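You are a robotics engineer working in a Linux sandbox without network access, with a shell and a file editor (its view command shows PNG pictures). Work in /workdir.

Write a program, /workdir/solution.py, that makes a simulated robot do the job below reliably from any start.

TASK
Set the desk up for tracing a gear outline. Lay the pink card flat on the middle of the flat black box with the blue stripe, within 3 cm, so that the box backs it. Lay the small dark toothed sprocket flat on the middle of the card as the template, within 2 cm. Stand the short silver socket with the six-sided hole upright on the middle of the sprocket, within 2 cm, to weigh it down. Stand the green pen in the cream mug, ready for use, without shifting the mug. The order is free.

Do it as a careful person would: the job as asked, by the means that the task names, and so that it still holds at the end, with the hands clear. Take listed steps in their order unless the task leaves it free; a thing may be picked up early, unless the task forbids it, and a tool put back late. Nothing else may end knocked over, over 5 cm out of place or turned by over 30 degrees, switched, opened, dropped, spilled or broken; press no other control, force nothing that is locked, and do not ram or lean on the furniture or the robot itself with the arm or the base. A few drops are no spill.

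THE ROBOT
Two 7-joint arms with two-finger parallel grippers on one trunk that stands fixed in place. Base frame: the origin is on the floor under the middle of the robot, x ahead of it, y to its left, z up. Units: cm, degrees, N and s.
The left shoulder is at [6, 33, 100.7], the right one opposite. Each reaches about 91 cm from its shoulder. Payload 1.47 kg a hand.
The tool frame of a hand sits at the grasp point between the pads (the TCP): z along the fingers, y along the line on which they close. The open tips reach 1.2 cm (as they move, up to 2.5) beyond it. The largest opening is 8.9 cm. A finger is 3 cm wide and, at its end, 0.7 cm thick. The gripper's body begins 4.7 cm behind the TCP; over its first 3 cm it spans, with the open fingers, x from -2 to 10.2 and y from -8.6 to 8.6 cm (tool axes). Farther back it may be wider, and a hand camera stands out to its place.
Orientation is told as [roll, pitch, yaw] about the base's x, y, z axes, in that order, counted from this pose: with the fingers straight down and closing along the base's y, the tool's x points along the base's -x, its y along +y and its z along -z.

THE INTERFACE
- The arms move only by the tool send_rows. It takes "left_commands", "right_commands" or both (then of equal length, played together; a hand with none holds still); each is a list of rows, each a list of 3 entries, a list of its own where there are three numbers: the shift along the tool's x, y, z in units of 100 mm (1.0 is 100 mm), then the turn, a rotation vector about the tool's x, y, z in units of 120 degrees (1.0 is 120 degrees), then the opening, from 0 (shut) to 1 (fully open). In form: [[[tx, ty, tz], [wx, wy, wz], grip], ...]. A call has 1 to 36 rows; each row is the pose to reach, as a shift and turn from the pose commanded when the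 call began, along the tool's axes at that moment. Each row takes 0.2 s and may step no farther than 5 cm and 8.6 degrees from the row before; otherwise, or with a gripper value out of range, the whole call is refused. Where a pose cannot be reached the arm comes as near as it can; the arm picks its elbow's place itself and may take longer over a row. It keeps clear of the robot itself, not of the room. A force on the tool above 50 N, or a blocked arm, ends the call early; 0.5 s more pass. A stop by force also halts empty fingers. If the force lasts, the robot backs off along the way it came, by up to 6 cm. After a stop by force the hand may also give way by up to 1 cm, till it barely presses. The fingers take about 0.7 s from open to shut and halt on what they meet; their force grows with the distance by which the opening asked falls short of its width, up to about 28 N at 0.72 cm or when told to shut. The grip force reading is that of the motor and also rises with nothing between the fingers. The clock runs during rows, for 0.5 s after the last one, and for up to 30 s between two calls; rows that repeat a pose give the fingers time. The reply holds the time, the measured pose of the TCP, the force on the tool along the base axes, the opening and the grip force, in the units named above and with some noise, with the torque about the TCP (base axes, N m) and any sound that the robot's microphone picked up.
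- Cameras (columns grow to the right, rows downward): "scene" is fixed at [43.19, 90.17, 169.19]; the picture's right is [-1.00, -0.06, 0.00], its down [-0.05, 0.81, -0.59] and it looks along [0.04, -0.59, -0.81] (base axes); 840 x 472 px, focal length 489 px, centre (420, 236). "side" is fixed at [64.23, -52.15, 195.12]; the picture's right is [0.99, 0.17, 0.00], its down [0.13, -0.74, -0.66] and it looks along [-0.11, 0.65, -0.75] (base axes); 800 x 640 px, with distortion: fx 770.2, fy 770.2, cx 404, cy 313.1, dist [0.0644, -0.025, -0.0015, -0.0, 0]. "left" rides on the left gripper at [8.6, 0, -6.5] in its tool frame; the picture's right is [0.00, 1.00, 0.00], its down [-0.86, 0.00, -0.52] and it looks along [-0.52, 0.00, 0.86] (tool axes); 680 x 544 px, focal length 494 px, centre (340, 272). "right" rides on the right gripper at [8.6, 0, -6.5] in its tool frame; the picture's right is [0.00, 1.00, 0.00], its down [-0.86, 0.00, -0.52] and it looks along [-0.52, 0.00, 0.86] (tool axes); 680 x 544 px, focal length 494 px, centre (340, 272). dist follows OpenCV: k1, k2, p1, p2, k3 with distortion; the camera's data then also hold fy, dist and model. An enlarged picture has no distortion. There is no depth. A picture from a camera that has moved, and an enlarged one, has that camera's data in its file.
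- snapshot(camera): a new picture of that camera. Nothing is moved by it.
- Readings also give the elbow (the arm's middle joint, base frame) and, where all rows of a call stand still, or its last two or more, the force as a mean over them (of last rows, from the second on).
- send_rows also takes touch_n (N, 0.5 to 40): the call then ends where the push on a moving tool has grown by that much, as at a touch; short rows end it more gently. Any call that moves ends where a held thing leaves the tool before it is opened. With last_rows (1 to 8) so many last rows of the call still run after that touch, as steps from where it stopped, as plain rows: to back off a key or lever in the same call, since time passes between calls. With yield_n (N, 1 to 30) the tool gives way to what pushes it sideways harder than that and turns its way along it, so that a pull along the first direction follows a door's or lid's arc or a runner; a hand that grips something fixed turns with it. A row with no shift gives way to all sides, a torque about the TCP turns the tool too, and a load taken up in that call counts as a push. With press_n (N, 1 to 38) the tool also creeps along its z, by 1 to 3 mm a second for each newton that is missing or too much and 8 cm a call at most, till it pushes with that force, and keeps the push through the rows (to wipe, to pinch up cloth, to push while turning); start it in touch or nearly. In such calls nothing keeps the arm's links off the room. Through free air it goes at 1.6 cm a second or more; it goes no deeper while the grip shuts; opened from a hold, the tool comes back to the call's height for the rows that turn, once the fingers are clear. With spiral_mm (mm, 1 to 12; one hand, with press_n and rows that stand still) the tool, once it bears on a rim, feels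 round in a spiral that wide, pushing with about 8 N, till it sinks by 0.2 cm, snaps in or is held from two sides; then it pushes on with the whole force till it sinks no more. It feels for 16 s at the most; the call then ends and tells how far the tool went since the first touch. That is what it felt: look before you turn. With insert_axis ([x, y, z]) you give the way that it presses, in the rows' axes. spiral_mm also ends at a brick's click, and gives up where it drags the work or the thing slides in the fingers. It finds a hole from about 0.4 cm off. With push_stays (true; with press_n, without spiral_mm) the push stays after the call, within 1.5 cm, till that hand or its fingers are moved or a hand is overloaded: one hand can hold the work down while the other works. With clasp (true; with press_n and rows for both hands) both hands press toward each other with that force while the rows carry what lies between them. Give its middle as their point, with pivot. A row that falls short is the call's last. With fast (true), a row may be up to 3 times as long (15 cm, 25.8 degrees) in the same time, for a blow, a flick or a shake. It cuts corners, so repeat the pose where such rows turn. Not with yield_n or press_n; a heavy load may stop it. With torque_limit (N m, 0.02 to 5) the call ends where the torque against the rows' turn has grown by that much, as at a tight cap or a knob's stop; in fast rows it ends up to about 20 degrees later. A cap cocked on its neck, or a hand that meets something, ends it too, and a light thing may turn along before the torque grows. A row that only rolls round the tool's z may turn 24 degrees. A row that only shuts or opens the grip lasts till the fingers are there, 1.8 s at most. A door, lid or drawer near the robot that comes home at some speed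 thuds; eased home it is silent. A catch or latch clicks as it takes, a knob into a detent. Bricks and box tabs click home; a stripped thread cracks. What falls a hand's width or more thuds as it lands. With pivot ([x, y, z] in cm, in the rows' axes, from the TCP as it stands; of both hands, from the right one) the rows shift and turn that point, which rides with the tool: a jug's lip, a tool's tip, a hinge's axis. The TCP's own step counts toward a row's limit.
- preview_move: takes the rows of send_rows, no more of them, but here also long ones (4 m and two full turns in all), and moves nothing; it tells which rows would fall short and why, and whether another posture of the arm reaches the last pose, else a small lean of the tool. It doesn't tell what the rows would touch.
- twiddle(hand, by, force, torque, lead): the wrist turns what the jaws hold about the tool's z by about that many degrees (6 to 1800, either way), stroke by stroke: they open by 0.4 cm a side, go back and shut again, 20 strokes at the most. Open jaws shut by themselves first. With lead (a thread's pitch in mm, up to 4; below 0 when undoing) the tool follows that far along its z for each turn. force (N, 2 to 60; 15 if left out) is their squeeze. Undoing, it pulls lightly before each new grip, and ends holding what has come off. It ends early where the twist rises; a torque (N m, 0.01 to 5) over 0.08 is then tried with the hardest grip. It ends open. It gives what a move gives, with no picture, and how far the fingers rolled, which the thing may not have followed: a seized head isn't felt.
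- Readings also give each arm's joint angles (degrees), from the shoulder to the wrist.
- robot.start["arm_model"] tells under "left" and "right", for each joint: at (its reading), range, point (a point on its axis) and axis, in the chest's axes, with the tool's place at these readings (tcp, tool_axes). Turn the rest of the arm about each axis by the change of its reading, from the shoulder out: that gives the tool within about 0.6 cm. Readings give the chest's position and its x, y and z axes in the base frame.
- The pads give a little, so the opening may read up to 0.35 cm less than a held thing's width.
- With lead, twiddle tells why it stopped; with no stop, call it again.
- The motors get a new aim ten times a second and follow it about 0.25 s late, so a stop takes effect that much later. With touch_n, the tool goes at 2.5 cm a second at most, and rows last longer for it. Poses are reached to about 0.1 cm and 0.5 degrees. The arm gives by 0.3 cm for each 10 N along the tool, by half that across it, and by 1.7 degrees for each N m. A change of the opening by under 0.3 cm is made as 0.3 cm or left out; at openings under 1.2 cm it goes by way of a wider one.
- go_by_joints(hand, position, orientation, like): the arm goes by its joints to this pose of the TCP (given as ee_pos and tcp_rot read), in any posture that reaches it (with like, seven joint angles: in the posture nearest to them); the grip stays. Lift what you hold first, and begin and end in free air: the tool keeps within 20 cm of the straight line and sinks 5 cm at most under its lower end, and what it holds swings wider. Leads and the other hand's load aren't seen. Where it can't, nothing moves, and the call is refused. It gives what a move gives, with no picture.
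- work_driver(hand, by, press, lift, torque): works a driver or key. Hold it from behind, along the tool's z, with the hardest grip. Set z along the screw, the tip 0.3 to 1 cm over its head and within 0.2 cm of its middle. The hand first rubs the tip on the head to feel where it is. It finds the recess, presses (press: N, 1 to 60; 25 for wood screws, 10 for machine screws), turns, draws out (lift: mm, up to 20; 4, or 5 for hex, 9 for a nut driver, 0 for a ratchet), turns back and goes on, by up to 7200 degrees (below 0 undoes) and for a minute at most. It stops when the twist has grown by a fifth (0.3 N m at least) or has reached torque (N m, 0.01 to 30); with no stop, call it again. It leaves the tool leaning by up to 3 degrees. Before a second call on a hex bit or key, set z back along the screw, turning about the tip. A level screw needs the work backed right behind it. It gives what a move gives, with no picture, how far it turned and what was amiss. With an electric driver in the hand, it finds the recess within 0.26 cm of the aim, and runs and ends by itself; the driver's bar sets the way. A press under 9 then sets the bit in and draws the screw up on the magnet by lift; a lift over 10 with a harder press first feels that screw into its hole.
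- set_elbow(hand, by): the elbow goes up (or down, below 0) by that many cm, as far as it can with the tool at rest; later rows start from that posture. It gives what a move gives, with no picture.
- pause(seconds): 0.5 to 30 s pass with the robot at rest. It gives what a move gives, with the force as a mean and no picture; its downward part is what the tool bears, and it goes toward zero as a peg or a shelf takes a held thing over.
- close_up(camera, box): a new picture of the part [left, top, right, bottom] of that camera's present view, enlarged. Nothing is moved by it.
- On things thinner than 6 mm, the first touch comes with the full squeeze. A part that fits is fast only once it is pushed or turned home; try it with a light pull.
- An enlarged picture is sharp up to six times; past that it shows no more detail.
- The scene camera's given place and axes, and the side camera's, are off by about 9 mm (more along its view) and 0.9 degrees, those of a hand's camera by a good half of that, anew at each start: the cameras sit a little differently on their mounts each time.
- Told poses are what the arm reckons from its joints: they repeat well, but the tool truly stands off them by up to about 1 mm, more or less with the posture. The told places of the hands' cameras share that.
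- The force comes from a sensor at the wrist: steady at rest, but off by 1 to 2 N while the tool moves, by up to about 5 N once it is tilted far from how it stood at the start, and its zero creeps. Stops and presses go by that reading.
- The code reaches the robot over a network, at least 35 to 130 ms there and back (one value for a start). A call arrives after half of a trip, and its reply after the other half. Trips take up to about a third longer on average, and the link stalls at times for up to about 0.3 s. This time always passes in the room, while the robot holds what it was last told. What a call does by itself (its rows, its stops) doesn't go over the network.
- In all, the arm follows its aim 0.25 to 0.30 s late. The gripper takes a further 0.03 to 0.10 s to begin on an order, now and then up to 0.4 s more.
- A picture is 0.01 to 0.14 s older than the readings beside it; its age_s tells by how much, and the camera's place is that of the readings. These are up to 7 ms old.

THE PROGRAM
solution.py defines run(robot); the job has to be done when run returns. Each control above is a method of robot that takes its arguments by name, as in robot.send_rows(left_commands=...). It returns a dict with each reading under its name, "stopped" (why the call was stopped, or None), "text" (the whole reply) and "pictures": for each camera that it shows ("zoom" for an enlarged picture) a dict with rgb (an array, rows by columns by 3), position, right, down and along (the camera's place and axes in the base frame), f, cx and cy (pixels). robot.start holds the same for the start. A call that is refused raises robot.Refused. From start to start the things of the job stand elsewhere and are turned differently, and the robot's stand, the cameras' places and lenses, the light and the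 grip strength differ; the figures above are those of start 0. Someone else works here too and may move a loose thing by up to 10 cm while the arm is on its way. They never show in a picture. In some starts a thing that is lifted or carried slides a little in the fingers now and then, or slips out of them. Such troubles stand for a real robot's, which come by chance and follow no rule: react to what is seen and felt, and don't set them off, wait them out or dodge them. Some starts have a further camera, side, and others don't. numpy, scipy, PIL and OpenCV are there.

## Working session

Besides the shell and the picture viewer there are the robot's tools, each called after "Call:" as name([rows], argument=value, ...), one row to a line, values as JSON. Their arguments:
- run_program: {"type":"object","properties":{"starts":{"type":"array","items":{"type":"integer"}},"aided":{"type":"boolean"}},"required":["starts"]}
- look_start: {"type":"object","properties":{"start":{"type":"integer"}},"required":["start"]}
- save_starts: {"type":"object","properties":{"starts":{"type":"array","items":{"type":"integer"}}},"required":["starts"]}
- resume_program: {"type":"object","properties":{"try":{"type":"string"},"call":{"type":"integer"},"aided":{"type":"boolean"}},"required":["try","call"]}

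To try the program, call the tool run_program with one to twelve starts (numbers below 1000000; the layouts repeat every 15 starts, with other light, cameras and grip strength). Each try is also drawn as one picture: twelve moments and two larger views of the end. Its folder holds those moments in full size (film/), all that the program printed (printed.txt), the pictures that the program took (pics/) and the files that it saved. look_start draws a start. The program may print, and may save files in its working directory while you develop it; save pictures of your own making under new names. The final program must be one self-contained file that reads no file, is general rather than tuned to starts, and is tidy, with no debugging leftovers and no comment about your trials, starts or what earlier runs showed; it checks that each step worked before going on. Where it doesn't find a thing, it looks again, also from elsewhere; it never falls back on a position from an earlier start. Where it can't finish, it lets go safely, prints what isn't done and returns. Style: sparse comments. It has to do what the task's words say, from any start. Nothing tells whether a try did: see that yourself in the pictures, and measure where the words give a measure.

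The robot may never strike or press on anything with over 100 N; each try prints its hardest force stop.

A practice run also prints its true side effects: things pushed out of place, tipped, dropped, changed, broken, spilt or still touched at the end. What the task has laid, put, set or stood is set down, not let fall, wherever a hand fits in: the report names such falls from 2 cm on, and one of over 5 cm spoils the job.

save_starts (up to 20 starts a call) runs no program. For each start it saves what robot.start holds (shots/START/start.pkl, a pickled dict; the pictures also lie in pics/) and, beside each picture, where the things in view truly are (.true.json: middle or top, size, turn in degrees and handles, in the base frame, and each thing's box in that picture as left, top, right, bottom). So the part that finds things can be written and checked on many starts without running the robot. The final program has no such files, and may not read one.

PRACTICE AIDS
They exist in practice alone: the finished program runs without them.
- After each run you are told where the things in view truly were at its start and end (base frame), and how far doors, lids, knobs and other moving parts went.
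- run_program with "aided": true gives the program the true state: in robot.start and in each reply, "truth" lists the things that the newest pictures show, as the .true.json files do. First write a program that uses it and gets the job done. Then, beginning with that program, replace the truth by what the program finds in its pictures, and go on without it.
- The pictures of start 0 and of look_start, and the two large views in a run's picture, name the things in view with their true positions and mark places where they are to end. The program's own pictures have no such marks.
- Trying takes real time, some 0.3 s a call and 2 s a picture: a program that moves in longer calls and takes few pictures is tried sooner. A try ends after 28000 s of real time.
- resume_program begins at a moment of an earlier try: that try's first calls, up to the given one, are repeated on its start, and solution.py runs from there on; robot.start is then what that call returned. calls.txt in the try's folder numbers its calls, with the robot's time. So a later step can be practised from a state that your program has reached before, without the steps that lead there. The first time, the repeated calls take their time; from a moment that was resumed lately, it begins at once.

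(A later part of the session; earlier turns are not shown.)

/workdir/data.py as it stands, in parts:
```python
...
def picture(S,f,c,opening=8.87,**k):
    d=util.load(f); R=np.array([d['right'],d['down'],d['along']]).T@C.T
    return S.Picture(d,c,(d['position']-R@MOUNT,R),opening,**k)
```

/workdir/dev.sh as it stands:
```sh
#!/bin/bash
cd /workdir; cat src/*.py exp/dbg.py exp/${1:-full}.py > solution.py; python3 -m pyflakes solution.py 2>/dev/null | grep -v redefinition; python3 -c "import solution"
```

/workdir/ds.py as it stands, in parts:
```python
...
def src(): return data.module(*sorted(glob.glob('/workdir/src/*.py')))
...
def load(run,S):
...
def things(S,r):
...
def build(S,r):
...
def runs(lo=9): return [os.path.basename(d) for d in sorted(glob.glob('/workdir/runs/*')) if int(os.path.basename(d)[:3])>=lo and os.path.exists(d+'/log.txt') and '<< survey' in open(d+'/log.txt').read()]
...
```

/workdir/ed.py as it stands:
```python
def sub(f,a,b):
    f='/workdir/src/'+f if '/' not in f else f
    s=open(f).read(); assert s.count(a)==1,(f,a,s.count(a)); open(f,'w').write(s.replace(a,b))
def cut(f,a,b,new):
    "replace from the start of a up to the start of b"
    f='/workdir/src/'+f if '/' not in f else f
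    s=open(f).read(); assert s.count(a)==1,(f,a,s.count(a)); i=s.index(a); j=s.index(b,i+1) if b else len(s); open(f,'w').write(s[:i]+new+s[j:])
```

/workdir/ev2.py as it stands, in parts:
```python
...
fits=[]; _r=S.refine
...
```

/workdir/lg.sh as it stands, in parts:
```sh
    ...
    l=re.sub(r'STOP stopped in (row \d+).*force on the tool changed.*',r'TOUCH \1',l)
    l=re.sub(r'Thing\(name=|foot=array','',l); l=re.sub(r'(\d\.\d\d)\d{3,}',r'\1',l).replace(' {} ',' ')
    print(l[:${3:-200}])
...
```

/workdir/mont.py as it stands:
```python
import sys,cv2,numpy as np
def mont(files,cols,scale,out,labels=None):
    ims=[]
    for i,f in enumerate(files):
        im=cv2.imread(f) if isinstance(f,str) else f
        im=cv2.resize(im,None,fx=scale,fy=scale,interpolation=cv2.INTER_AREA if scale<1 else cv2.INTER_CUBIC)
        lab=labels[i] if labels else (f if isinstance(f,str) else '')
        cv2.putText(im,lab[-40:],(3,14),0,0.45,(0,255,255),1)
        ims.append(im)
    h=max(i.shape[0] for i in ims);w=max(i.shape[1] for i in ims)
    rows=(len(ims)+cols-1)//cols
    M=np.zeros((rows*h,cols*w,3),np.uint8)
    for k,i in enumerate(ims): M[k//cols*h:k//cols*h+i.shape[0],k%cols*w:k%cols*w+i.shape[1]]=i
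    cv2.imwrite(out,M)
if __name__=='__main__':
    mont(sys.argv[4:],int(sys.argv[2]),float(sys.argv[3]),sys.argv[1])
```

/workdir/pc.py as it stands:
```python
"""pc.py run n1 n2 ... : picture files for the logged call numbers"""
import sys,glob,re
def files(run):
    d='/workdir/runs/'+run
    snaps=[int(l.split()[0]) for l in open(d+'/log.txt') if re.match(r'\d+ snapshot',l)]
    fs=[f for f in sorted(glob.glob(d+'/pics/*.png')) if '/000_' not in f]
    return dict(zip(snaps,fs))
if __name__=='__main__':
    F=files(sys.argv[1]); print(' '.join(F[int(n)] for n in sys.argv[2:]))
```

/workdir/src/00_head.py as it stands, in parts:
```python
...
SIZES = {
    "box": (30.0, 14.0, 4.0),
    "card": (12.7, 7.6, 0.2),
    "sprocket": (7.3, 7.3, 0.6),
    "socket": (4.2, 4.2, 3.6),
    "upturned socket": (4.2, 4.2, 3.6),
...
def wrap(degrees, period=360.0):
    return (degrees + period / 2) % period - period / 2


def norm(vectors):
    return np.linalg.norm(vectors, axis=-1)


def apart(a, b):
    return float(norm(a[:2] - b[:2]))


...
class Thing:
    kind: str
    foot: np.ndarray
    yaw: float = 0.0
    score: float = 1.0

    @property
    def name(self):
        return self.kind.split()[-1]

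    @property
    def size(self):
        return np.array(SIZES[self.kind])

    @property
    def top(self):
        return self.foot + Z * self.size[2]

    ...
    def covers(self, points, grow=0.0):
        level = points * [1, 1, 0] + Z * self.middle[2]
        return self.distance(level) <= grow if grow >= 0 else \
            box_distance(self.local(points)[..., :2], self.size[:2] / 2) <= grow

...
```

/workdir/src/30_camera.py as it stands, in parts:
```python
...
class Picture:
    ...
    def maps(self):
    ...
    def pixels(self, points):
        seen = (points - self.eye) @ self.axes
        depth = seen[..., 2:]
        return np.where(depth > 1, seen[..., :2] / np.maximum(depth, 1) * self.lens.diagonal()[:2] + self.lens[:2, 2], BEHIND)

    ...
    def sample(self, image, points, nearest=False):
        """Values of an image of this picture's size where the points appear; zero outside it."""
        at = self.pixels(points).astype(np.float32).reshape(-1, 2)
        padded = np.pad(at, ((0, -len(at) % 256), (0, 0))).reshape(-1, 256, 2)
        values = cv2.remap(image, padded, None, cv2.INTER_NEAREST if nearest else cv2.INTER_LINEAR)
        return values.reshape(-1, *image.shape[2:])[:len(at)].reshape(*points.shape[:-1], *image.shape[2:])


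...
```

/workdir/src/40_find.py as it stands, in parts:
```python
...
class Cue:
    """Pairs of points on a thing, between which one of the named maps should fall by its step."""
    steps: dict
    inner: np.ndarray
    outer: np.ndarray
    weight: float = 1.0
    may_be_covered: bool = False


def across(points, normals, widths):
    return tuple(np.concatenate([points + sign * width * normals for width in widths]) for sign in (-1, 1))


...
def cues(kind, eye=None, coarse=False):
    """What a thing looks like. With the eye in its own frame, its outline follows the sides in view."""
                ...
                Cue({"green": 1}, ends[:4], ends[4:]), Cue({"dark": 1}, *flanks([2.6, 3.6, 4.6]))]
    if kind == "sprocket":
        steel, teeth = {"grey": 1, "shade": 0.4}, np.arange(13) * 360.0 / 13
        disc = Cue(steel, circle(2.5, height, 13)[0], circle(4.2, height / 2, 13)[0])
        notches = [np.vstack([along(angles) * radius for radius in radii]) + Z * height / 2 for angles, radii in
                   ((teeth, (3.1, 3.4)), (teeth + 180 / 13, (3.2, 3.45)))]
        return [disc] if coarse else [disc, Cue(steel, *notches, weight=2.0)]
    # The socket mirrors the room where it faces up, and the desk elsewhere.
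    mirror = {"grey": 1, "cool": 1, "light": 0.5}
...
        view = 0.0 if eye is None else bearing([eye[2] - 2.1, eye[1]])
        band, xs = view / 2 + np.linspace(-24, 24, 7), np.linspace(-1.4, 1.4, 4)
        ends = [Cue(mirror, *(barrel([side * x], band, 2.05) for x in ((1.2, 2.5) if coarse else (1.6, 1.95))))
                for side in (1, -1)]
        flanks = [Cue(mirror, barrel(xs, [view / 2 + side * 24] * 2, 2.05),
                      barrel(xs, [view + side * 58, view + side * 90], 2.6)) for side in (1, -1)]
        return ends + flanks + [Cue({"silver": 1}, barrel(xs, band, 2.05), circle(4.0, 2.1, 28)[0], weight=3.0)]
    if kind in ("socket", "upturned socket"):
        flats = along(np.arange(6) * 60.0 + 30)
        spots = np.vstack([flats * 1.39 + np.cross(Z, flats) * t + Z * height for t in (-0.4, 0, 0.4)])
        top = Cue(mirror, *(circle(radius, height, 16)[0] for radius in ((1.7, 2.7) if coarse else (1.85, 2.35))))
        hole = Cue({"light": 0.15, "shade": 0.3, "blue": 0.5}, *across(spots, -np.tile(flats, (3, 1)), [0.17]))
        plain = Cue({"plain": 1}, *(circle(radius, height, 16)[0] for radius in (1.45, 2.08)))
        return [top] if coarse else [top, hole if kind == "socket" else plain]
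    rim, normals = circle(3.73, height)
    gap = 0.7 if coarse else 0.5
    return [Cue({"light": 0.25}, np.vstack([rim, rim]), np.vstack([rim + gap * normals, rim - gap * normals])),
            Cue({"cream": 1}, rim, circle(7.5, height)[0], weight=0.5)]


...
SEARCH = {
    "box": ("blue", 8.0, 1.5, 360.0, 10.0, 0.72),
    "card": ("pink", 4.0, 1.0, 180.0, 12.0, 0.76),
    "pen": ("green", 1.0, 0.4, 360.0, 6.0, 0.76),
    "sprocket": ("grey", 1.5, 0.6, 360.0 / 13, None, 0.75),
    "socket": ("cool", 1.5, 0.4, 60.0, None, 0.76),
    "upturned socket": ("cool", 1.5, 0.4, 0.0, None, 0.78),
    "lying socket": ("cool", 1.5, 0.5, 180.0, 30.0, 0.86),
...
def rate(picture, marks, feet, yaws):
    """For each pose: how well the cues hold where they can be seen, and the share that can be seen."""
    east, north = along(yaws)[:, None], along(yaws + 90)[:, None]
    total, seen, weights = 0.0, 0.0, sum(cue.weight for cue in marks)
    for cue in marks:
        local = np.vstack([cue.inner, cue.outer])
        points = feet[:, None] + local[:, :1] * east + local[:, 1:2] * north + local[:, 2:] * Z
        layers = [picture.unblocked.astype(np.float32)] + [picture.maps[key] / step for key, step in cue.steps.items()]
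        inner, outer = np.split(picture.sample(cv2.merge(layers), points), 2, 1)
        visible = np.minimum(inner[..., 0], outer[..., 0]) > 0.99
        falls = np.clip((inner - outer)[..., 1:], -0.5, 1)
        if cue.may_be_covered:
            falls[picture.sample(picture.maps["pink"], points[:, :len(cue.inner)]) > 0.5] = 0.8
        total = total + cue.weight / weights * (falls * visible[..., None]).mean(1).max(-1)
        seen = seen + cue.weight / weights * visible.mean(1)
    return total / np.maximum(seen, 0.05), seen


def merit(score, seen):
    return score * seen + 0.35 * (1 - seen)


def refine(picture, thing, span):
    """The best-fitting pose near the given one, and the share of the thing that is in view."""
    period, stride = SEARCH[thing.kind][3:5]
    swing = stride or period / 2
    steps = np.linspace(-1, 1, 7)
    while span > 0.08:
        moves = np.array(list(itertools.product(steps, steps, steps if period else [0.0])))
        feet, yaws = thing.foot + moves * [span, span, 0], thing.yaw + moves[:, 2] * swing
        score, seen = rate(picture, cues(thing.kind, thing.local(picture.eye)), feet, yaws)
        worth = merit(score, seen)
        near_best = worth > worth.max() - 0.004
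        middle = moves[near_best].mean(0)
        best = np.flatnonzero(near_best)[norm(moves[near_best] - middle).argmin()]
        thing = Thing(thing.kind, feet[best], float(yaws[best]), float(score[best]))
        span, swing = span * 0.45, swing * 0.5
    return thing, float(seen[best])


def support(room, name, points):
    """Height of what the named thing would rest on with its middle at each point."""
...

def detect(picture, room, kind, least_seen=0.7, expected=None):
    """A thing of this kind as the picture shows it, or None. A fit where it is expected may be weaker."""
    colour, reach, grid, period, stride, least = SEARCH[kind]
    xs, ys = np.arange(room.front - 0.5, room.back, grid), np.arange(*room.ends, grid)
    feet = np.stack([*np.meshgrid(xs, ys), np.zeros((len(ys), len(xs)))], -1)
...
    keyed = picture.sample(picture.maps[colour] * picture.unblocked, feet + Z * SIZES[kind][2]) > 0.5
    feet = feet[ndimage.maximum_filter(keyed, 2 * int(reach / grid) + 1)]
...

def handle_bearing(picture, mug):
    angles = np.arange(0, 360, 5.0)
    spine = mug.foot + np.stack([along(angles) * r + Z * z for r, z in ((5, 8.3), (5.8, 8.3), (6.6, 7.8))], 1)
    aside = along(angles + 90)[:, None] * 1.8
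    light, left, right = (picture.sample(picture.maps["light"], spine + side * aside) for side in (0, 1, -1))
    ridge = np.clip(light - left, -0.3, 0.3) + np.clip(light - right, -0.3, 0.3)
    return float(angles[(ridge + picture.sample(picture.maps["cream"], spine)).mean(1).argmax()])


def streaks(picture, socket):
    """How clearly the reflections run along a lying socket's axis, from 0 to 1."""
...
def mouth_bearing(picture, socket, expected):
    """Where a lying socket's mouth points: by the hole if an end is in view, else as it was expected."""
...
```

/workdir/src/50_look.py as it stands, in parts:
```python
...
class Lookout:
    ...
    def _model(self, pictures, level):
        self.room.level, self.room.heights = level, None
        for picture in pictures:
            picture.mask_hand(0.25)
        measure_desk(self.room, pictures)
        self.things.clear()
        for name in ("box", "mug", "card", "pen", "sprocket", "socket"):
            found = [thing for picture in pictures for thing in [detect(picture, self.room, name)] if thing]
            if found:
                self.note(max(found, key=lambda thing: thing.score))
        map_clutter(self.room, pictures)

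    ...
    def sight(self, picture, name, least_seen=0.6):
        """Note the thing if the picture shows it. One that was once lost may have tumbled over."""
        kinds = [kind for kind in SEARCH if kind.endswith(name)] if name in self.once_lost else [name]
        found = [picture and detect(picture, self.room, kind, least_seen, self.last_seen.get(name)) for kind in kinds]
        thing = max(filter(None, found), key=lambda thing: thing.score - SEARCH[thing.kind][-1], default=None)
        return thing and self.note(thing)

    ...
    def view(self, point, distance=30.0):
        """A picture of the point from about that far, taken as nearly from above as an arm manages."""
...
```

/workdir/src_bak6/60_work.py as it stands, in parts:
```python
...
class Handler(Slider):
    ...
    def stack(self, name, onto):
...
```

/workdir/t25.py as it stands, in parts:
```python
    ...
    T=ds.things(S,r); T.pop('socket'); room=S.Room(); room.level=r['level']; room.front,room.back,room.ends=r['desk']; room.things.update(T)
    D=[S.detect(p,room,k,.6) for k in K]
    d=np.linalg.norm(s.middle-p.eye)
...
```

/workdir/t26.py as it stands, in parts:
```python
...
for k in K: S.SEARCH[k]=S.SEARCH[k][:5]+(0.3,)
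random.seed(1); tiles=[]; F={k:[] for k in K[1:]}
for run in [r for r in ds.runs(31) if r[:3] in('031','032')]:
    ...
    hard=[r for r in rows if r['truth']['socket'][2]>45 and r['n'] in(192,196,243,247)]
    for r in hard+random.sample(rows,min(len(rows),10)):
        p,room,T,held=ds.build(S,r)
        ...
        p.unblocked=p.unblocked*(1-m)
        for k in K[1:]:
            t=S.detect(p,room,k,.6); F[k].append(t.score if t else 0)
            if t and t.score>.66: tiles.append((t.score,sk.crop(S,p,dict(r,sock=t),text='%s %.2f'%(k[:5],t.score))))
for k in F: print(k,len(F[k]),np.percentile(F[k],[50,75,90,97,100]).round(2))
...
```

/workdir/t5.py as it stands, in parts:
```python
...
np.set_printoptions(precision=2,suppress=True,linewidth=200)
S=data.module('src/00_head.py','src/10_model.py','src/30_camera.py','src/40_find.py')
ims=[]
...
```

```bash
cd /workdir && for s in 6 8 111 112; do echo "=== $s"; sed -n '/TUMBLED/,$p' runs/035_start$s/log.txt | grep "snapshot\|<< sight\|!! grasp\|<< plan_grasp\|>> relocate" | sed 's/left .*socket \[/socket [/; s/right .*socket \[/socket [/; s/ | pen.*//; s/Thing(kind=//; s/foot=array//' | awk '/snapshot/{a=$0;next} /sight/{print a"   "$0;next} {print}' | cut -c1-190 | grep -B4 "!! grasp"; done
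```

```text
=== 6
130 snapshot socket [39.2, -9.4, 83.8] y-48.0 t0   << sight 0.4s 'socket', ([39.24, -9.5 , 81.9 ]), yaw=14.999999999999996, score=1.0)
<< plan_grasp 0.7s ('right', 'cost 1.7 z[ 0.  0. -1.] q[-10, -15, 42, 131, 11, 60, -124]')
134 snapshot socket [39.2, -9.4, 83.8] y-48.0 t0   << sight 0.3s 'socket', ([39.28, -9.36, 81.9 ]), yaw=9.999999999999995, score=0.833255410194397)
136 snapshot socket [39.2, -9.4, 83.8] y-48.0 t0   << sight 0.2s 'lying socket', ([39.49, -9.62, 81.9 ]), yaw=59.99999999999999, score=0.9377882361412049)
!! grasp the socket has turned
>> relocate 'lying socket', ([39.49, -9.62, 81.9 ]), yaw=59.99999999999999, score=0.9377882361412049)
<< plan_grasp 2.1s ('right', 'cost 4.7 z[-0.17 -0.3  -0.94] q[8, 12, 35, 106, -13, 84, -13]')
142 snapshot socket [39.2, -9.4, 83.8] y-48.0 t0   << sight 0.4s 'socket', ([39.1, -9.4, 81.9]), yaw=4.999999999999999, score=1.0)
!! grasp the socket has turned
=== 8
151 snapshot socket [50.1, -13.9, 84.4] y-125.0 t0   << sight 0.3s None
154 snapshot socket [50.1, -13.9, 84.4] y-125.0 t0   << sight 0.3s 'socket', ([ 50.  , -14.12,  82.7 ]), yaw=0.0, score=1.0)
<< plan_grasp 0.7s ('left', 'cost 1.3 z[ 0.  0. -1.] q[27, 40, 32, 66, -21, 79, -78]')
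159 snapshot socket [50.1, -13.9, 84.4] y-125.0 t0   << sight 0.3s 'lying socket', ([ 50.14, -14.12,  82.7 ]), yaw=-57.5, score=0.9100561738014221)
!! grasp the socket has turned
>> relocate 'lying socket', ([ 50.14, -14.12,  82.7 ]), yaw=-57.5, score=0.9100561738014221)
<< plan_grasp 1.0s ('right', 'cost 4.3 z[-0.18  0.29 -0.94] q[-11, 10, 23, 108, 16, 70, 64]')
167 snapshot socket [50.1, -13.9, 84.4] y-125.0 t0   << sight 0.5s 'socket', ([ 50.12, -13.73,  82.7 ]), yaw=2.4999999999999996, score=1.0)
!! grasp the socket has turned
=== 111
96 snapshot socket [31.1, -6.3, 83.8] y107.0 t180   << sight 0.3s 'upturned socket', ([31.03, -5.99, 81.98]), yaw=0.0, score=0.6547076225280761)
98 snapshot socket [31.1, -6.3, 83.8] y107.0 t180   << sight 0.3s 'socket', ([ 59.18, -25.42,  81.98]), yaw=-2.5000000000000018, score=0.6390615728166369)
100 snapshot socket [31.1, -6.3, 83.8] y107.0 t180   << sight 0.3s 'upturned socket', ([31.03, -5.99, 81.98]), yaw=0.0, score=0.6521167874336242)
102 snapshot socket [31.1, -6.3, 83.8] y107.0 t180   << sight 0.4s 'socket', ([ 59.05, -25.31,  81.98]), yaw=22.499999999999996, score=0.6691096067428589)
!! grasp the socket is no longer where it was
<< plan_grasp 0.6s ('right', 'cost 1.4 z[ 0.  0. -1.] q[-31, 18, 45, 103, -14, 65, -57]')
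107 snapshot socket [31.1, -6.3, 83.8] y107.0 t180   << sight 0.3s None
109 snapshot socket [31.1, -6.3, 83.8] y107.0 t180   << sight 0.3s None
!! grasp the socket is no longer where it was
=== 112
61 snapshot socket [46.9, 4.7, 84.1] y119.0 t90   << sight 0.4s 'lying socket', ([46.9 ,  4.77, 81.94]), yaw=32.5, score=0.9995574951171875)
>> relocate 'lying socket', ([46.9 ,  4.77, 81.94]), yaw=32.5, score=0.9995574951171875)
<< plan_grasp 1.6s ('left', 'cost 4.2 z[-0.29 -0.18 -0.94] q[0, 19, 27, 98, 9, 75, 57]')
66 snapshot socket [46.9, 4.7, 84.1] y119.0 t90   << sight 0.4s 'lying socket', ([47.11,  4.62, 81.94]), yaw=np.float64(210.0), score=0.9444974660873413)
!! grasp the socket has turned
--
<< plan_grasp 0.7s ('right', 'cost 2.2 z[ 0.  0. -1.] q[15, 20, 32, 97, -12, 66, 5]')
99 snapshot socket [47.4, 4.6, 83.8] y9.0 t0   << sight 0.3s 'socket', ([47.45,  4.56, 81.94]), yaw=-2.5000000000000004, score=0.896510899066925)
101 snapshot socket [54.1, 0.2, 83.8] y7.0 t0   << sight 0.3s 'socket', ([54.21, -0.06, 81.94]), yaw=-1.7763568394002505e-15, score=0.6866824136839973)
103 snapshot socket [54.2, 0.1, 83.8] y7.0 t0   << sight 0.3s 'socket', ([54.29, -0.16, 81.94]), yaw=-5.000000000000002, score=0.6881199585066902)
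!! grasp the socket is no longer where it was
<< plan_grasp 0.5s ('right', 'cost 4.0 z[ 0.  0. -1.] q[10, 26, 30, 89, -13, 69, 73]')
107 snapshot socket [54.2, 0.1, 83.8] y7.0 t0   << sight 0.4s 'socket', ([54.2 ,  0.08, 81.94]), yaw=-15.0, score=0.9645857214927673)
109 snapshot socket [54.2, 0.1, 83.8] y7.0 t0   << sight 0.3s 'socket', ([54.01,  0.15, 81.94]), yaw=4.9999999999999964, score=0.9748811721801758)
!! grasp the socket slipped
```

```bash
cd /workdir && python3 mont.py m.png 3 0.75 $(python3 pc.py 035_start111 96 98 107) $(python3 pc.py 035_start6 136) $(python3 pc.py 035_start8 151 159); sed -n '/TUMBLED/,$p' runs/035_start111/log.txt | sed 's/card \[.*| socket/socket/' | cut -c1-170 | head -40
```

```text
TUMBLED
81 t127.2 go_by left 0 {} [43.78, -2.85, 106.36] [24.8, 41.9, 54.1] F [0.1, 0.5, 0.2] op 7.08 0.2 q [5, 40, 39, 62, 18, 110, -91]  
82 t128.4 go_by left 0 {} [49.47, 11.75, 110.17] [23.0, 16.3, 88.6] F [0.2, 0.6, 0.2] op 7.08 0.0 q [-6, 19, 28, 74, 14, 106, -71]  
83 t129.8 go_by left 0 {} [48.91, 28.56, 115.58] [10.2, 2.7, 127.4] F [0.3, 0.0, 0.4] op 7.08 0.1 q [-16, -1, 17, 86, 9, 101, -51]  
84 t131.3 go_by left 0 {} [40.04, 39.03, 123.44] [-0.7, 4.4, 168.6] F [0.3, 0.0, 0.6] op 7.08 0.1 q [-24, -21, 9, 93, 5, 103, -26]  
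85 t132.7 go_by left 0 {} [27.33, 45.42, 128.59] [-0.1, 15.2, -150.0] F [0.5, -0.1, 0.6] op 7.08 0.0 q [-30, -40, 0, 100, 0, 105, 0]  
>> stand_socket
>> search socket
86 t135.5 go_by right 0 {} [44.55, -9.02, 107.98] [0.0, 31.0, -89.9] F [-0.1, -0.8, 0.1] op 8.88 0.0 q [-18, -17, 31, 119, 41, 73, -89]  
87 snapshot right 
>> sight socket
<< sight 0.4s Thing(kind='upturned socket', foot=array([39.61, -8.55, 81.98]), yaw=0.0, score=0.9940962195396423)
<< search 0.8s Thing(kind='upturned socket', foot=array([39.61, -8.55, 81.98]), yaw=0.0, score=0.9940962195396423)
>> relocate Thing(kind='upturned socket', foot=array([39.61, -8.55, 81.98]), yaw=0.0, score=0.9940962195396423)
>> plan_grasp Thing(kind='upturned socket', foot=array([39.61, -8.55, 81.98]), yaw=0.0, score=0.9940962195396423)
<< plan_grasp 3.2s ('right', 'cost 4.0 z[ 0.17 -0.3  -0.94] q[-15, -8, 62, 125, -14, 66, -66]')
>> grasp Thing(kind='upturned socket', foot=array([39.61, -8.55, 81.98]), yaw=0.0, score=0.9940962195396423)
88 t141.2 go_by right 0 {} [37.98, -5.66, 94.9] [0.2, -20.2, -60.1] F [-0.3, 0.5, 0.1] op 8.88 0.0 q [-13, -7, 61, 125, -14, 66, -66]  
89 preview ok
90 t142.4 send_ right 1 {} [37.97, -5.66, 94.89] [0.2, -20.1, -60.1] F [-0.4, 0.3, -0.1] op 7.08 0.1 q [-13, -7, 61, 125, -14, 66, -66]  
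91 t143.2 send_ right 1 {} [37.98, -5.66, 94.89] [0.2, -20.1, -60.1] F [-0.3, 0.4, -0.1] op 7.08 0.1 q [-13, -7, 61, 125, -14, 66, -66]  
92 snapshot right 
>> sight socket
<< sight 0.5s Thing(kind='upturned socket', foot=array([39.4 , -8.53, 81.98]), yaw=0.0, score=0.9363884925842285)
93 t145.0 send_ right 2 {} [38.73, -7.45, 89.23] [0.1, -20.1, -60.1] F [-0.2, 0.8, -0.3] op 7.08 0.1 q [-14, -1, 61, 131, -22, 58, -60]  
94 snapshot right socket [31.1, -6.3, 83.8] y107.0 t180 | pen [45.1, 7.4, 82.5] y94.0 t0 | mug [51.8, 43.3, 86.7] y-149.0 t0
>> sight socket
<< sight 0.3s Thing(kind='socket', foot=array([ 59.16, -25.37,  81.98]), yaw=-5.000000000000003, score=0.6338886539141336)
95 pause {'seconds': 0.6}
96 snapshot right socket [31.1, -6.3, 83.8] y107.0 t180 | pen [45.1, 7.4, 82.5] y94.0 t0 | mug [51.8, 43.3, 86.7] y-149.0 t0
>> sight socket
<< sight 0.3s Thing(kind='upturned socket', foot=array([31.03, -5.99, 81.98]), yaw=0.0, score=0.6547076225280761)
97 pause {'seconds': 0.6}
98 snapshot right socket [31.1, -6.3, 83.8] y107.0 t180 | pen [45.1, 7.4, 82.5] y94.0 t0 | mug [51.8, 43.3, 86.7] y-149.0 t0
>> sight socket
<< sight 0.3s Thing(kind='socket', foot=array([ 59.18, -25.42,  81.98]), yaw=-2.5000000000000018, score=0.6390615728166369)
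99 pause {'seconds': 0.6}
100 snapshot right socket [31.1, -6.3, 83.8] y107.0 t180 | pen [45.1, 7.4, 82.5] y94.0 t0 | mug [51.8, 43.3, 86.7] y-149.0 t0
>> sight socket
<< sight 0.3s Thing(kind='upturned socket', foot=array([31.03, -5.99, 81.98]), yaw=0.0, score=0.6521167874336242)
```

View /workdir/m.png

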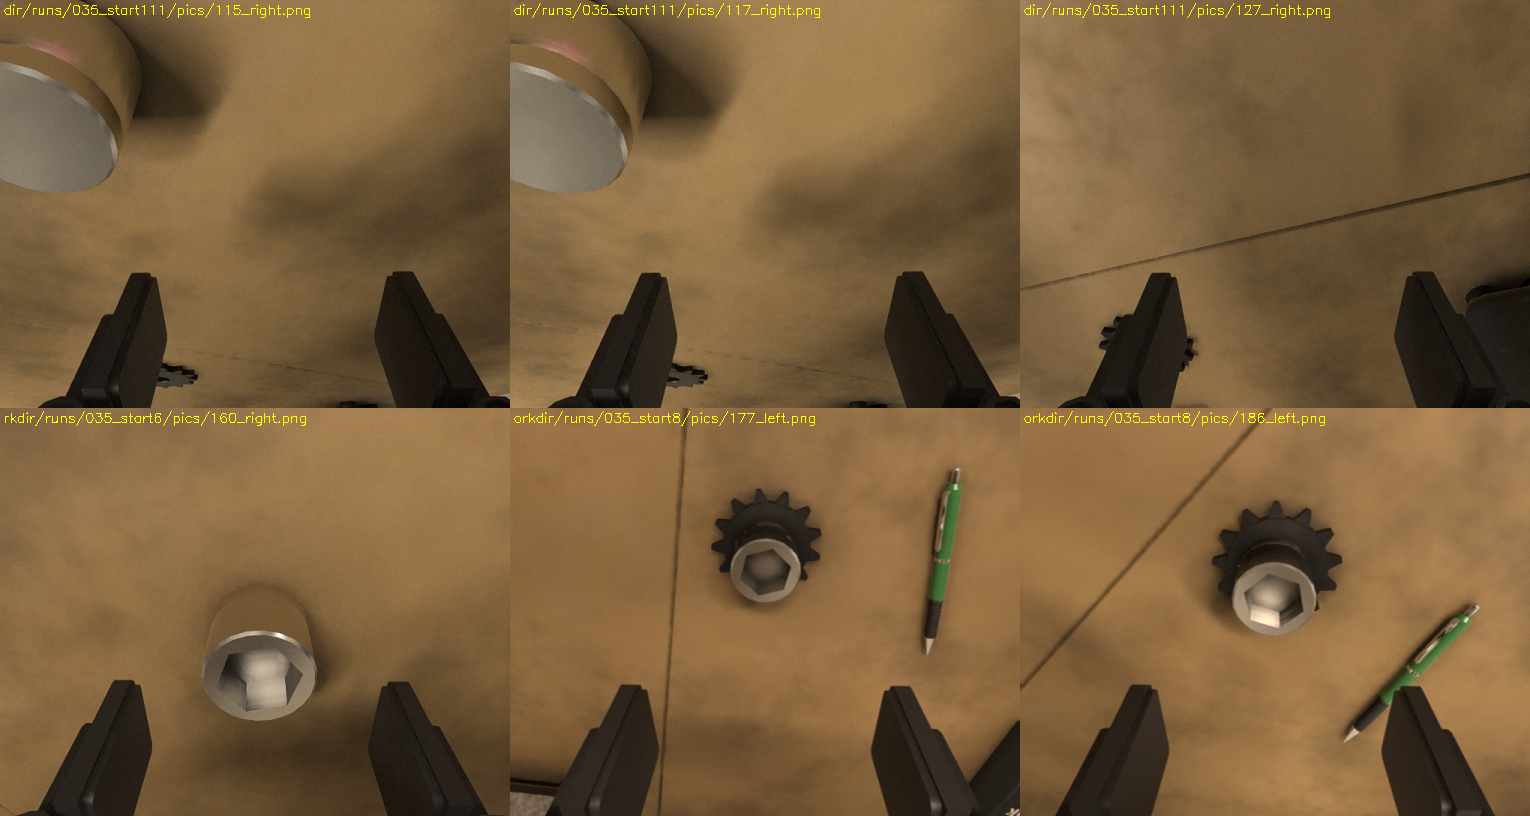

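```bash
cd /workdir && python3 - <<'EOF'
from ed import *
F='40_find.py'
sub('00_head.py','''    score: float = 1.0

''','''    score: float = 1.0
    in_view: float = 1.0

''')
sub(F,'''"""The best-fitting pose near the given one, and the share of the thing that is in view."""''','''"""The best-fitting pose near the given one."""''')
sub(F,'float(yaws[best]), float(score[best]))','float(yaws[best]), float(score[best]), float(seen[best]))')
sub(F,'    return thing, float(seen[best])\n','    return thing\n')
cut(F,'def detect(','def handle_bearing','''def fits(picture, room, kind):
    """The few poses in which a thing of this kind best fits the picture."""
    colour, reach, grid, period, stride, _ = SEARCH[kind]
    xs, ys = np.arange(room.front - 0.5, room.back, grid), np.arange(*room.ends, grid)
    feet = np.stack([*np.meshgrid(xs, ys), np.zeros((len(ys), len(xs)))], -1)
    feet[..., 2] = support(room, kind.split()[-1], feet)
    tops = feet + Z * SIZES[kind][2]
    keyed = picture.sample(picture.maps[colour] * picture.unblocked, tops) > 0.5
    steep = picture.eye[2] - tops[..., 2] > 0.3 * norm(picture.eye - tops)
    feet = feet[ndimage.maximum_filter(keyed, 2 * int(reach / grid) + 1) & steep]
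    if kind != "mug" and "mug" in room.things:
        feet = feet[~room.things["mug"].covers(feet)]
    if not len(feet):
        return
    yaws = np.arange(0, period, stride) if stride else np.zeros(1)
    marks = cues(kind, coarse=True)
    worth = np.hstack([[merit(*rate(picture, marks, some, np.full(len(some), yaw))) for yaw in yaws]
                       for some in np.array_split(feet, 1 + len(feet) // 3000)])
    for _ in range(4):
        turned, spot = np.unravel_index(worth.argmax(), worth.shape)
        if worth[turned, spot] < 0.3:
            return
        thing = refine(picture, Thing(kind, feet[spot], yaws[turned]), max(0.6, 1.6 * grid))
        if kind == "lying socket":
            thing.score -= 0.12 * (1 - streaks(picture, thing))
        yield thing
        close = norm(feet - feet[spot]) < 3.0
        worth[np.ix_(np.abs(wrap(yaws - yaws[turned], period or 360)) < 40, close)] = -1


def detect(picture, room, kinds, least_seen=0.7, expected=None):
    """A thing of one of these kinds as the picture shows it, or None. A fit where it is expected may be weaker."""
    def credit(thing):
        # Teeth that reach over the card's edge hardly show against the box.
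        on_card = thing.kind == "sprocket" and "card" in room.things and room.things["card"].covers(thing.foot, -1.0)
        if not expected or expected.kind != thing.kind:
            return 0.1 * on_card
        # Seen in part, the box looks alike end for end.
        alike = 0.06 * (np.cos(np.radians(thing.yaw - expected.yaw)) - 1) * (thing.kind == "box")
        return 0.12 * (apart(thing.foot, expected.foot) < 1.5) + 0.1 * on_card + alike

    def margin(thing):
        return thing.score + credit(thing) - SEARCH[thing.kind][-1]

    found = [max((thing for thing in fits(picture, room, kind) if margin(thing) > 0 and thing.in_view >= least_seen),
                 key=lambda thing: merit(thing.score, thing.in_view) + credit(thing), default=None) for kind in kinds]
    thing = max(filter(None, found), key=lambda thing: margin(thing) - credit(thing) / 2, default=None)
    if thing and thing.kind == "mug":
        thing.yaw = handle_bearing(picture, thing)
    if thing and thing.kind == "lying socket":
        thing.yaw = mouth_bearing(picture, thing, expected)
    return thing


''')
sub(F,'mirror = {"grey": 1, "cool": 1, "light": 0.5}','mirror = {"grey": 1, "cool": 1, "silver": 1, "light": 0.5}')
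L='50_look.py'
sub(L,'detect(picture, self.room, name)] if thing]','detect(picture, self.room, [name])] if thing]')
sub(L,'key=lambda thing: thing.score))','key=lambda thing: merit(thing.score, thing.in_view)))')
cut(L,'        found = [picture and detect(','        return thing and self.note','''        thing = picture and detect(picture, self.room, kinds, least_seen, self.last_seen.get(name))
''')
EOF
sed -i 's/S.detect(p,room,k,/S.detect(p,room,[k],/g' t25.py t26.py; grep -n "detect" ev2.py t21.py off.py
cat > t27.py <<'EOF'
"""upright socket scores over all logged close looks"""
import ds,sk,numpy as np,sys
S=ds.src(); K=('socket','upturned socket','lying socket'); TH=np.array([S.SEARCH[k][5] for k in K])
for k in K: S.SEARCH[k]=S.SEARCH[k][:5]+(0.2,)
out=[]
for run in [r for r in ds.runs(31) if r[:3] in('031','032','035')]:
    for r in ds.load(run,S):
        if 'socket' in r['asked'] and 'socket' in r['truth'] and r['truth']['socket'][2]<3:
            p,room,T,held=ds.build(S,r)
            if 'socket' not in T: continue
            s=room.things.pop('socket'); u=p.pixels(s.top[None])[0]
            if not(60<u[0]<620 and 60<u[1]<484): continue
            D=[[t for t in S.fits(p,room,k) if S.apart(t.foot,s.foot)<2.5 and t.in_view>.5] for k in K]
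            sc=np.array([max([t.score for t in d],default=0) for d in D]); out.append(sc)
            if sc[0]<.8 or (sc-TH).argmax(): print(run,r['n'],sc.round(2),'z%.1f'%s.foot[2])
out=np.array(out); print(len(out),np.percentile(out[:,0],[0,2,5,10,25,50]).round(2),'wrong',((out-TH).argmax(1)>0).sum())
EOF
export OMP_NUM_THREADS=1; python3 t25.py > o1.txt & python3 t27.py; wait; cat o1.txt
```

```text
ev2.py:16:            S.detect(p,room,name,0.5)
t21.py:13:            d=S.detect(p,room,name,0.4 if exp else 0.6,exp)
032_start106 183 [0.66 0.64 0.82] z81.9
032_start112 164 [0.78 0.6  0.69] z82.0
035_start10 137 [0.7  0.77 0.64] z82.0
035_start106 31 [0.66 0.63 0.83] z81.9
035_start106 33 [0.66 0.61 0.74] z81.9
035_start112 32 [0.71 0.59 0.69] z81.9
035_start6 33 [0.8  0.63 0.86] z81.9
035_start6 136 [0.73 0.69 0.92] z81.9
133 [0.66 0.69 0.79 0.85 0.95 1.  ] wrong 4
MOUTH 033_start1 192 [-9. -8. 16.] 79
MOUTH 034_start109 90 [-9. -0. 11.] 178
MOUTH 034_start109 176 [-19.   2.  24.] 88
mouth 89 92
TRUE socket 99
   as socket score pct [0.32 0.73 0.96 1.   1.   1.   1.  ]
   as upturned socket score pct [0.45 0.5  0.54 0.63 0.67 0.7  0.83]
   as lying socket score pct [0.61 0.69 0.77 0.82 0.88 0.97 0.99]
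   err [0.16 0.34 0.42] yaw [59. 73. 89.]
TRUE upturned socket 23
   as socket score pct [0.5  0.51 0.52 0.53 0.56 0.63 0.64]
   as upturned socket score pct [0.84 0.85 0.93 0.99 0.99 1.   1.  ]
   as lying socket score pct [0.74 0.79 0.88 0.92 0.94 0.99 1.  ]
   err [0.21 0.45 0.53] yaw [24. 90. 90.]
TRUE lying socket 185
   as socket score pct [0.4  0.47 0.52 0.57 0.6  0.71 0.76]
   as upturned socket score pct [0.   0.35 0.4  0.45 0.5  0.61 0.79]
   as lying socket score pct [0.82 0.9  0.95 1.   1.   1.   1.  ]
   err [0.2  0.4  0.53] yaw [1. 4. 5.]
033_start1 32 socket d20 s43 [0.72 0.64 0.75] None 44
033_start1 192 lying socket d19 s41 [0.53 0.46 0.94] lying socket 79
033_start107 121 socket d21 s41 [0.76 0.61 0.87] lying socket 63
033_start114 80 lying socket d23 s52 [0.47 0.44 0.82] None 10
033_start5 15 socket d58 s22 [0.32 0.45 0.72] None 66
034_start0 115 upturned socket d32 s44 [0.54 0.84 0.94] lying socket 70
034_start106 31 socket d19 s44 [0.65 0.62 0.8 ] None 44
034_start106 33 socket d19 s44 [0.65 0.61 0.76] None 51
034_start106 35 socket d19 s44 [0.64 0.64 0.76] None 56
034_start109 8 socket d65 s34 [0.73 0.54 0.87] lying socket -70
034_start109 176 lying socket d29 s42 [0.59 0.46 0.96] lying socket 88
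034_start8 125 upturned socket d18 s36 [0.53 0.84 1.  ] lying socket 8
```

```bash
cd /workdir && cp src/40_find.py /tmp/f_before.py && python3 - <<'EOF'
from ed import *
F='40_find.py'
sub(F,'''    may_be_covered: bool = False
''','''    may_be_covered: bool = False
    patchy: bool = False
''')
sub(F,'''        total = total + cue''','''        if cue.patchy:
            falls = falls.max(-1, keepdims=True)
        total = total + cue''')
sub(F,'''        hole = Cue({"light": 0.15, "shade": 0.3, "blue": 0.5}, *across(spots, -np.tile(flats, (3, 1)), [0.17]))
''','''        hole = Cue({"light": 0.2, "shade": 0.3, "blue": 0.5}, *across(spots, -np.tile(flats, (3, 1)), [0.17]), patchy=True)
''')
EOF
export OMP_NUM_THREADS=1; python3 t25.py > o1.txt & python3 t27.py; wait; cat o1.txt
```

```text
133 [0.82 0.85 0.91 0.93 0.96 0.99] wrong 0
MOUTH 033_start1 192 [-9. -8. 16.] 79
MOUTH 034_start109 90 [-9. -0. 11.] 178
MOUTH 034_start109 176 [-19.   2.  24.] 88
mouth 89 92
TRUE socket 99
   as socket score pct [0.38 0.85 0.97 1.   1.   1.   1.  ]
   as upturned socket score pct [0.45 0.5  0.54 0.63 0.67 0.7  0.83]
   as lying socket score pct [0.61 0.69 0.77 0.82 0.88 0.97 0.99]
   err [0.16 0.31 0.44] yaw [60. 76. 89.]
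TRUE upturned socket 23
   as socket score pct [0.52 0.53 0.54 0.58 0.61 0.63 0.76]
   as upturned socket score pct [0.84 0.85 0.93 0.99 0.99 1.   1.  ]
   as lying socket score pct [0.74 0.79 0.88 0.92 0.94 0.99 1.  ]
   err [0.21 0.45 0.53] yaw [24. 90. 90.]
TRUE lying socket 185
   as socket score pct [0.54 0.58 0.64 0.68 0.71 0.75 0.79]
   as upturned socket score pct [0.   0.35 0.4  0.45 0.5  0.61 0.79]
   as lying socket score pct [0.82 0.9  0.95 1.   1.   1.   1.  ]
   err [0.2  0.4  0.53] yaw [1. 4. 5.]
033_start1 192 lying socket d19 s41 [0.65 0.46 0.94] lying socket 79
033_start114 80 lying socket d23 s52 [0.54 0.44 0.82] None 10
033_start5 15 socket d58 s22 [0.38 0.45 0.72] None 66
034_start0 115 upturned socket d32 s44 [0.61 0.84 0.94] lying socket 70
034_start109 176 lying socket d29 s42 [0.66 0.46 0.96] lying socket 88
034_start8 125 upturned socket d18 s36 [0.53 0.84 1.  ] lying socket 8
```

```bash
cd /workdir && sed -i 's/for k in K\[1:\]}/for k in K}/; s/for k in K\[1:\]:/for k in K:/; s/t.score>.66/t.score>{"socket":.72,"upturned socket":.72,"lying socket":.83}[k]/; s/min(len(rows),10)/min(len(rows),16)/; s/t=S.detect(p,room,\[k\],.6); F/t=S.detect(p,room,[k],.5); F/' t26.py && OMP_NUM_THREADS=1 python3 t26.py
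```

```text
HARD 192 [(0.65, 0.7, -32), (0.6, 0.5, 0), (0.95, 0.1, 55)]
HARD 196 [(0.67, 0.2, -5), (0.58, 12.3, 0), (1.0, 0.2, 50)]
HARD 243 [(0.66, 0.5, 20), (0.55, 0.6, 0), (0.98, 0.2, 50)]
HARD 247 [(0.72, 0.1, 25), (0.55, 12.1, 0), (0.98, 0.3, 55)]
socket 267 [0.56 0.62 0.69 0.75 0.91]
upturned socket 267 [0.44 0.5  0.59 0.72 0.82]
lying socket 267 [0.67 0.77 0.82 0.88 0.99]
```

View /workdir/m.png

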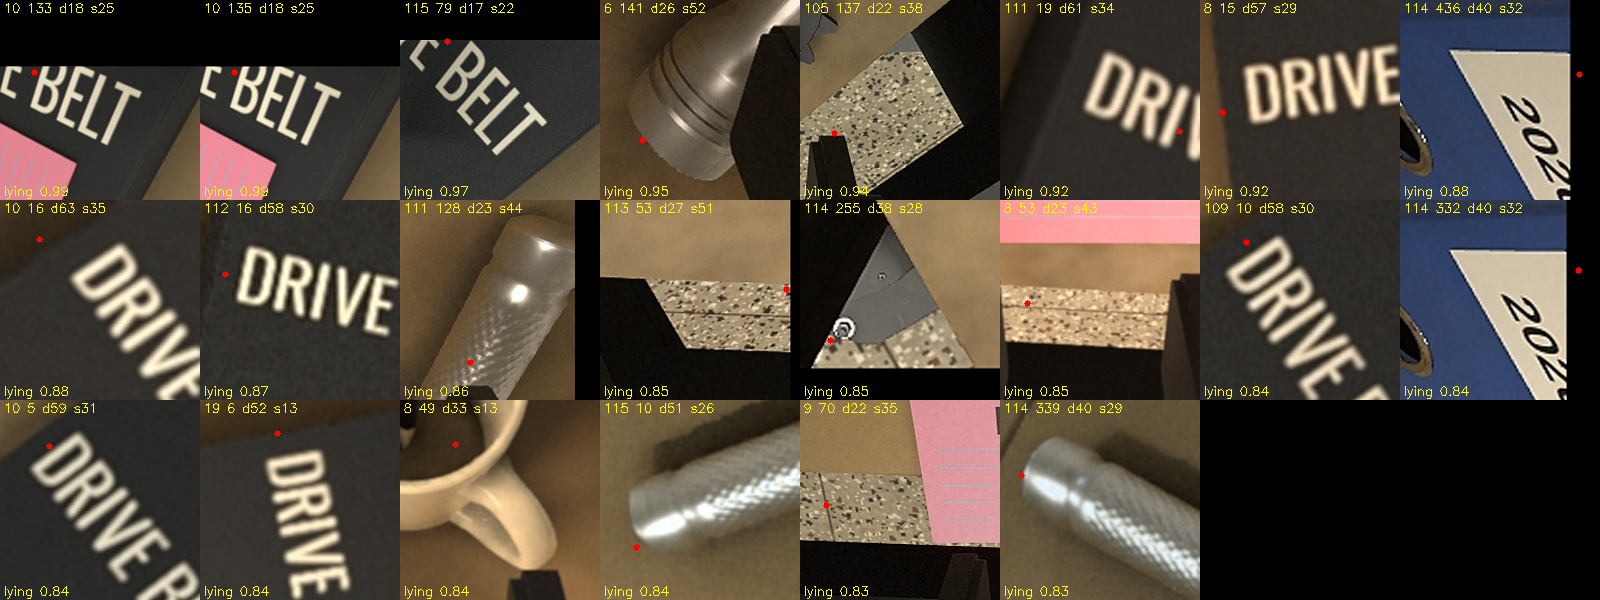

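```bash
cd /workdir && python3 - <<'EOF'
from ed import *
F='40_find.py'
sub(F,'''        if kind == "lying socket":
            thing.score -= 0.12 * (1 - streaks(picture, thing))
''','''        if thing.name == "socket":
            thing.score -= 0.4 * (1 - thing.in_view) + (0.12 * (1 - streaks(picture, thing)) if kind == "lying socket" else 0)
''')
sub(F,'("cool", 1.5, 0.4, 60.0, None, 0.76)','("cool", 1.5, 0.4, 60.0, None, 0.8)')
EOF
sed -i 's/"socket":.72,"upturned socket":.72,"lying socket":.83/"socket":.7,"upturned socket":.7,"lying socket":.82/; s/tiles.append((t.score,/tiles.append((t.score-{"socket":.8,"upturned socket":.78,"lying socket":.86}[k],/' t26.py; export OMP_NUM_THREADS=1; python3 t27.py > o1.txt & python3 t26.py; wait; cat o1.txt
```

```text
HARD 192 [(0.65, 0.7, -32), (0.6, 0.5, 0), (0.95, 0.1, 55)]
HARD 196 [(0.67, 0.2, -5), (0.58, 12.3, 0), (1.0, 0.2, 50)]
HARD 243 [(0.66, 0.5, 20), (0.55, 0.6, 0), (0.98, 0.2, 50)]
HARD 247 [(0.72, 0.1, 25), (0.55, 12.1, 0), (0.98, 0.3, 55)]
socket 267 [0.5  0.58 0.64 0.7  0.77]
upturned socket 267 [0.39 0.45 0.53 0.59 0.79]
lying socket 267 [0.61 0.72 0.8  0.84 0.92]
133 [0.82 0.85 0.91 0.93 0.96 0.99] wrong 0
```

View /workdir/m.png

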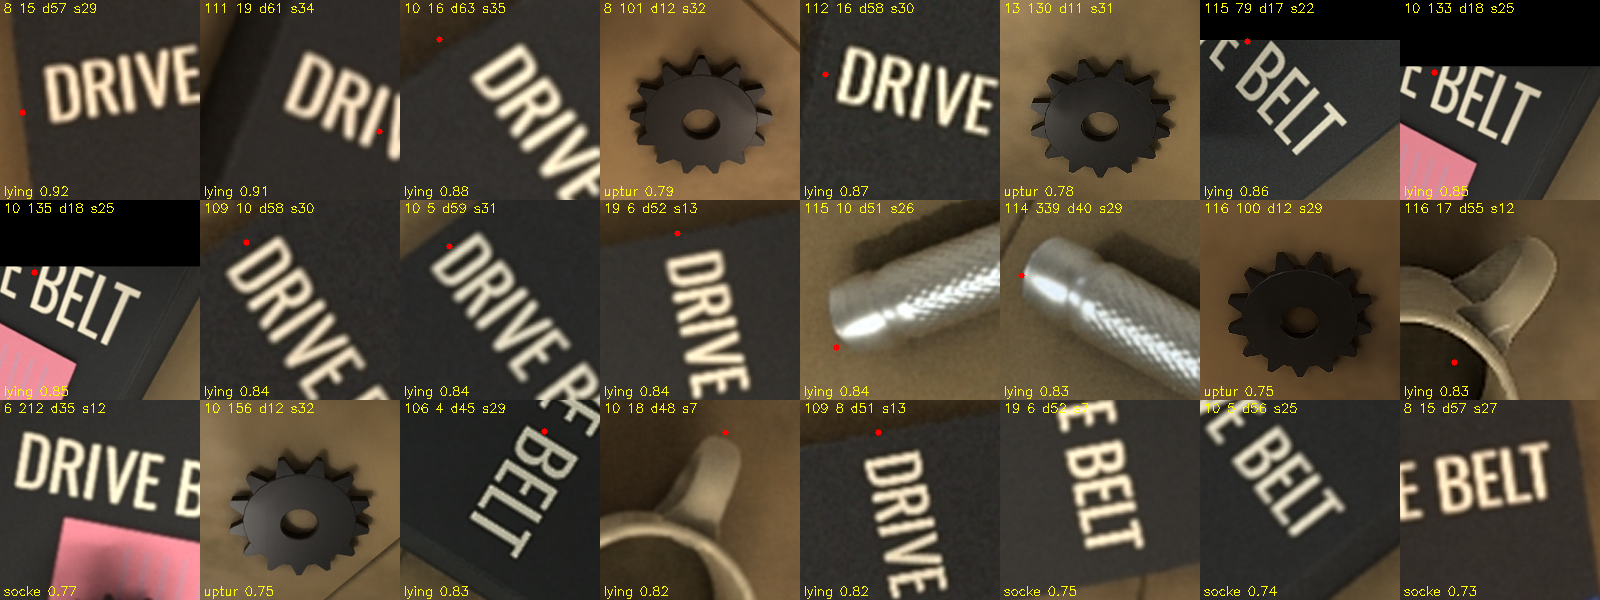

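```bash
cd /workdir && sed -i 's/("cool", 1.5, 0.4, 0.0, None, 0.78)/("cool", 1.5, 0.4, 0.0, None, 0.8)/' src/40_find.py && cat > exp/res.py <<'EOF'
_full=run
@guarded
def run(robot):
    import pickle
    st=pickle.load(open('/workdir/shots/114/start.pkl','rb'))
    robot.start={**st,**robot.start,'pictures':{}}
    _full(robot)
EOF
./dev.sh res; rm -rf src_bak7; cp -r src src_bak7
```

```text
(no output)
```

Call:
resume_program(try="032_start114", call=206, aided=true)

```text
start 114: the program ran to its end; ended at 517 s after 112 calls; force stops 0; side effects: socket tipped; picture: runs/037_start114/film.png
truly, at the start (base frame, cm): index card middle [33.9, 32.2, 82.1], turned -86.0 degrees; drive belt box middle [69.1, 2.2, 84.0], turned 60.0 degrees; thirteen-tooth sprocket middle [82.6, -18.5, 82.3], turned -48.0 degrees; socket middle [76.2, 36.3, 83.8], turned -26.0 degrees; pen middle [42.6, -3.4, 82.5], turned 50.0 degrees; mug middle [59.2, 33.1, 86.7], turned -97.0 degrees
truly, at the end (base frame, cm): index card middle [69.0, 2.7, 86.1], turned -31.0 degrees; drive belt box middle [69.0, 1.9, 84.0], turned 59.0 degrees; thirteen-tooth sprocket middle [69.1, 2.5, 86.5], turned -1.0 degrees; socket middle [81.1, 5.2, 84.0], turned 142.0 degrees; pen middle [60.7, 36.6, 89.4], turned -126.0 degrees; mug middle [59.2, 33.1, 86.7], turned -97.0 degrees
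truly, parts that move: key cabinet door turns from 0 (shut) to 105 (open) degrees: 0 at the start, 0 to 0 on the way, 0 at the end; heater thermostat turns from 0 (shut) to 120 (open) degrees: 0 at the start, 0 to 0 on the way, 0 at the end; desk chest top drawer slides from 0 (shut) to 416 (open) mm: 0 at the start, 0 to 0 on the way, 0 at the end; desk chest second drawer slides from 0 (shut) to 416 (open) mm: 0 at the start, 0 to 0 on the way, 0 at the end; radio volume knob turns from 0 (shut) to 270 (open) degrees: 0 at the start, 0 to 0 on the way, 0 at the end; radio tuning knob turns from 0 (shut) to 270 (open) degrees: 0 at the start, 0 to 0 on the way, 0 at the end
Setback: the socket was not found
Setback: the socket is out of reach
Setback: the socket is out of reach
Setback: the socket is out of reach
Setback: the socket is out of reach
Setback: the socket is out of reach
Setback: the socket is out of reach
Setback: the socket is out of reach
Not done: the socket does not stand on the middle of the sprocket.
```

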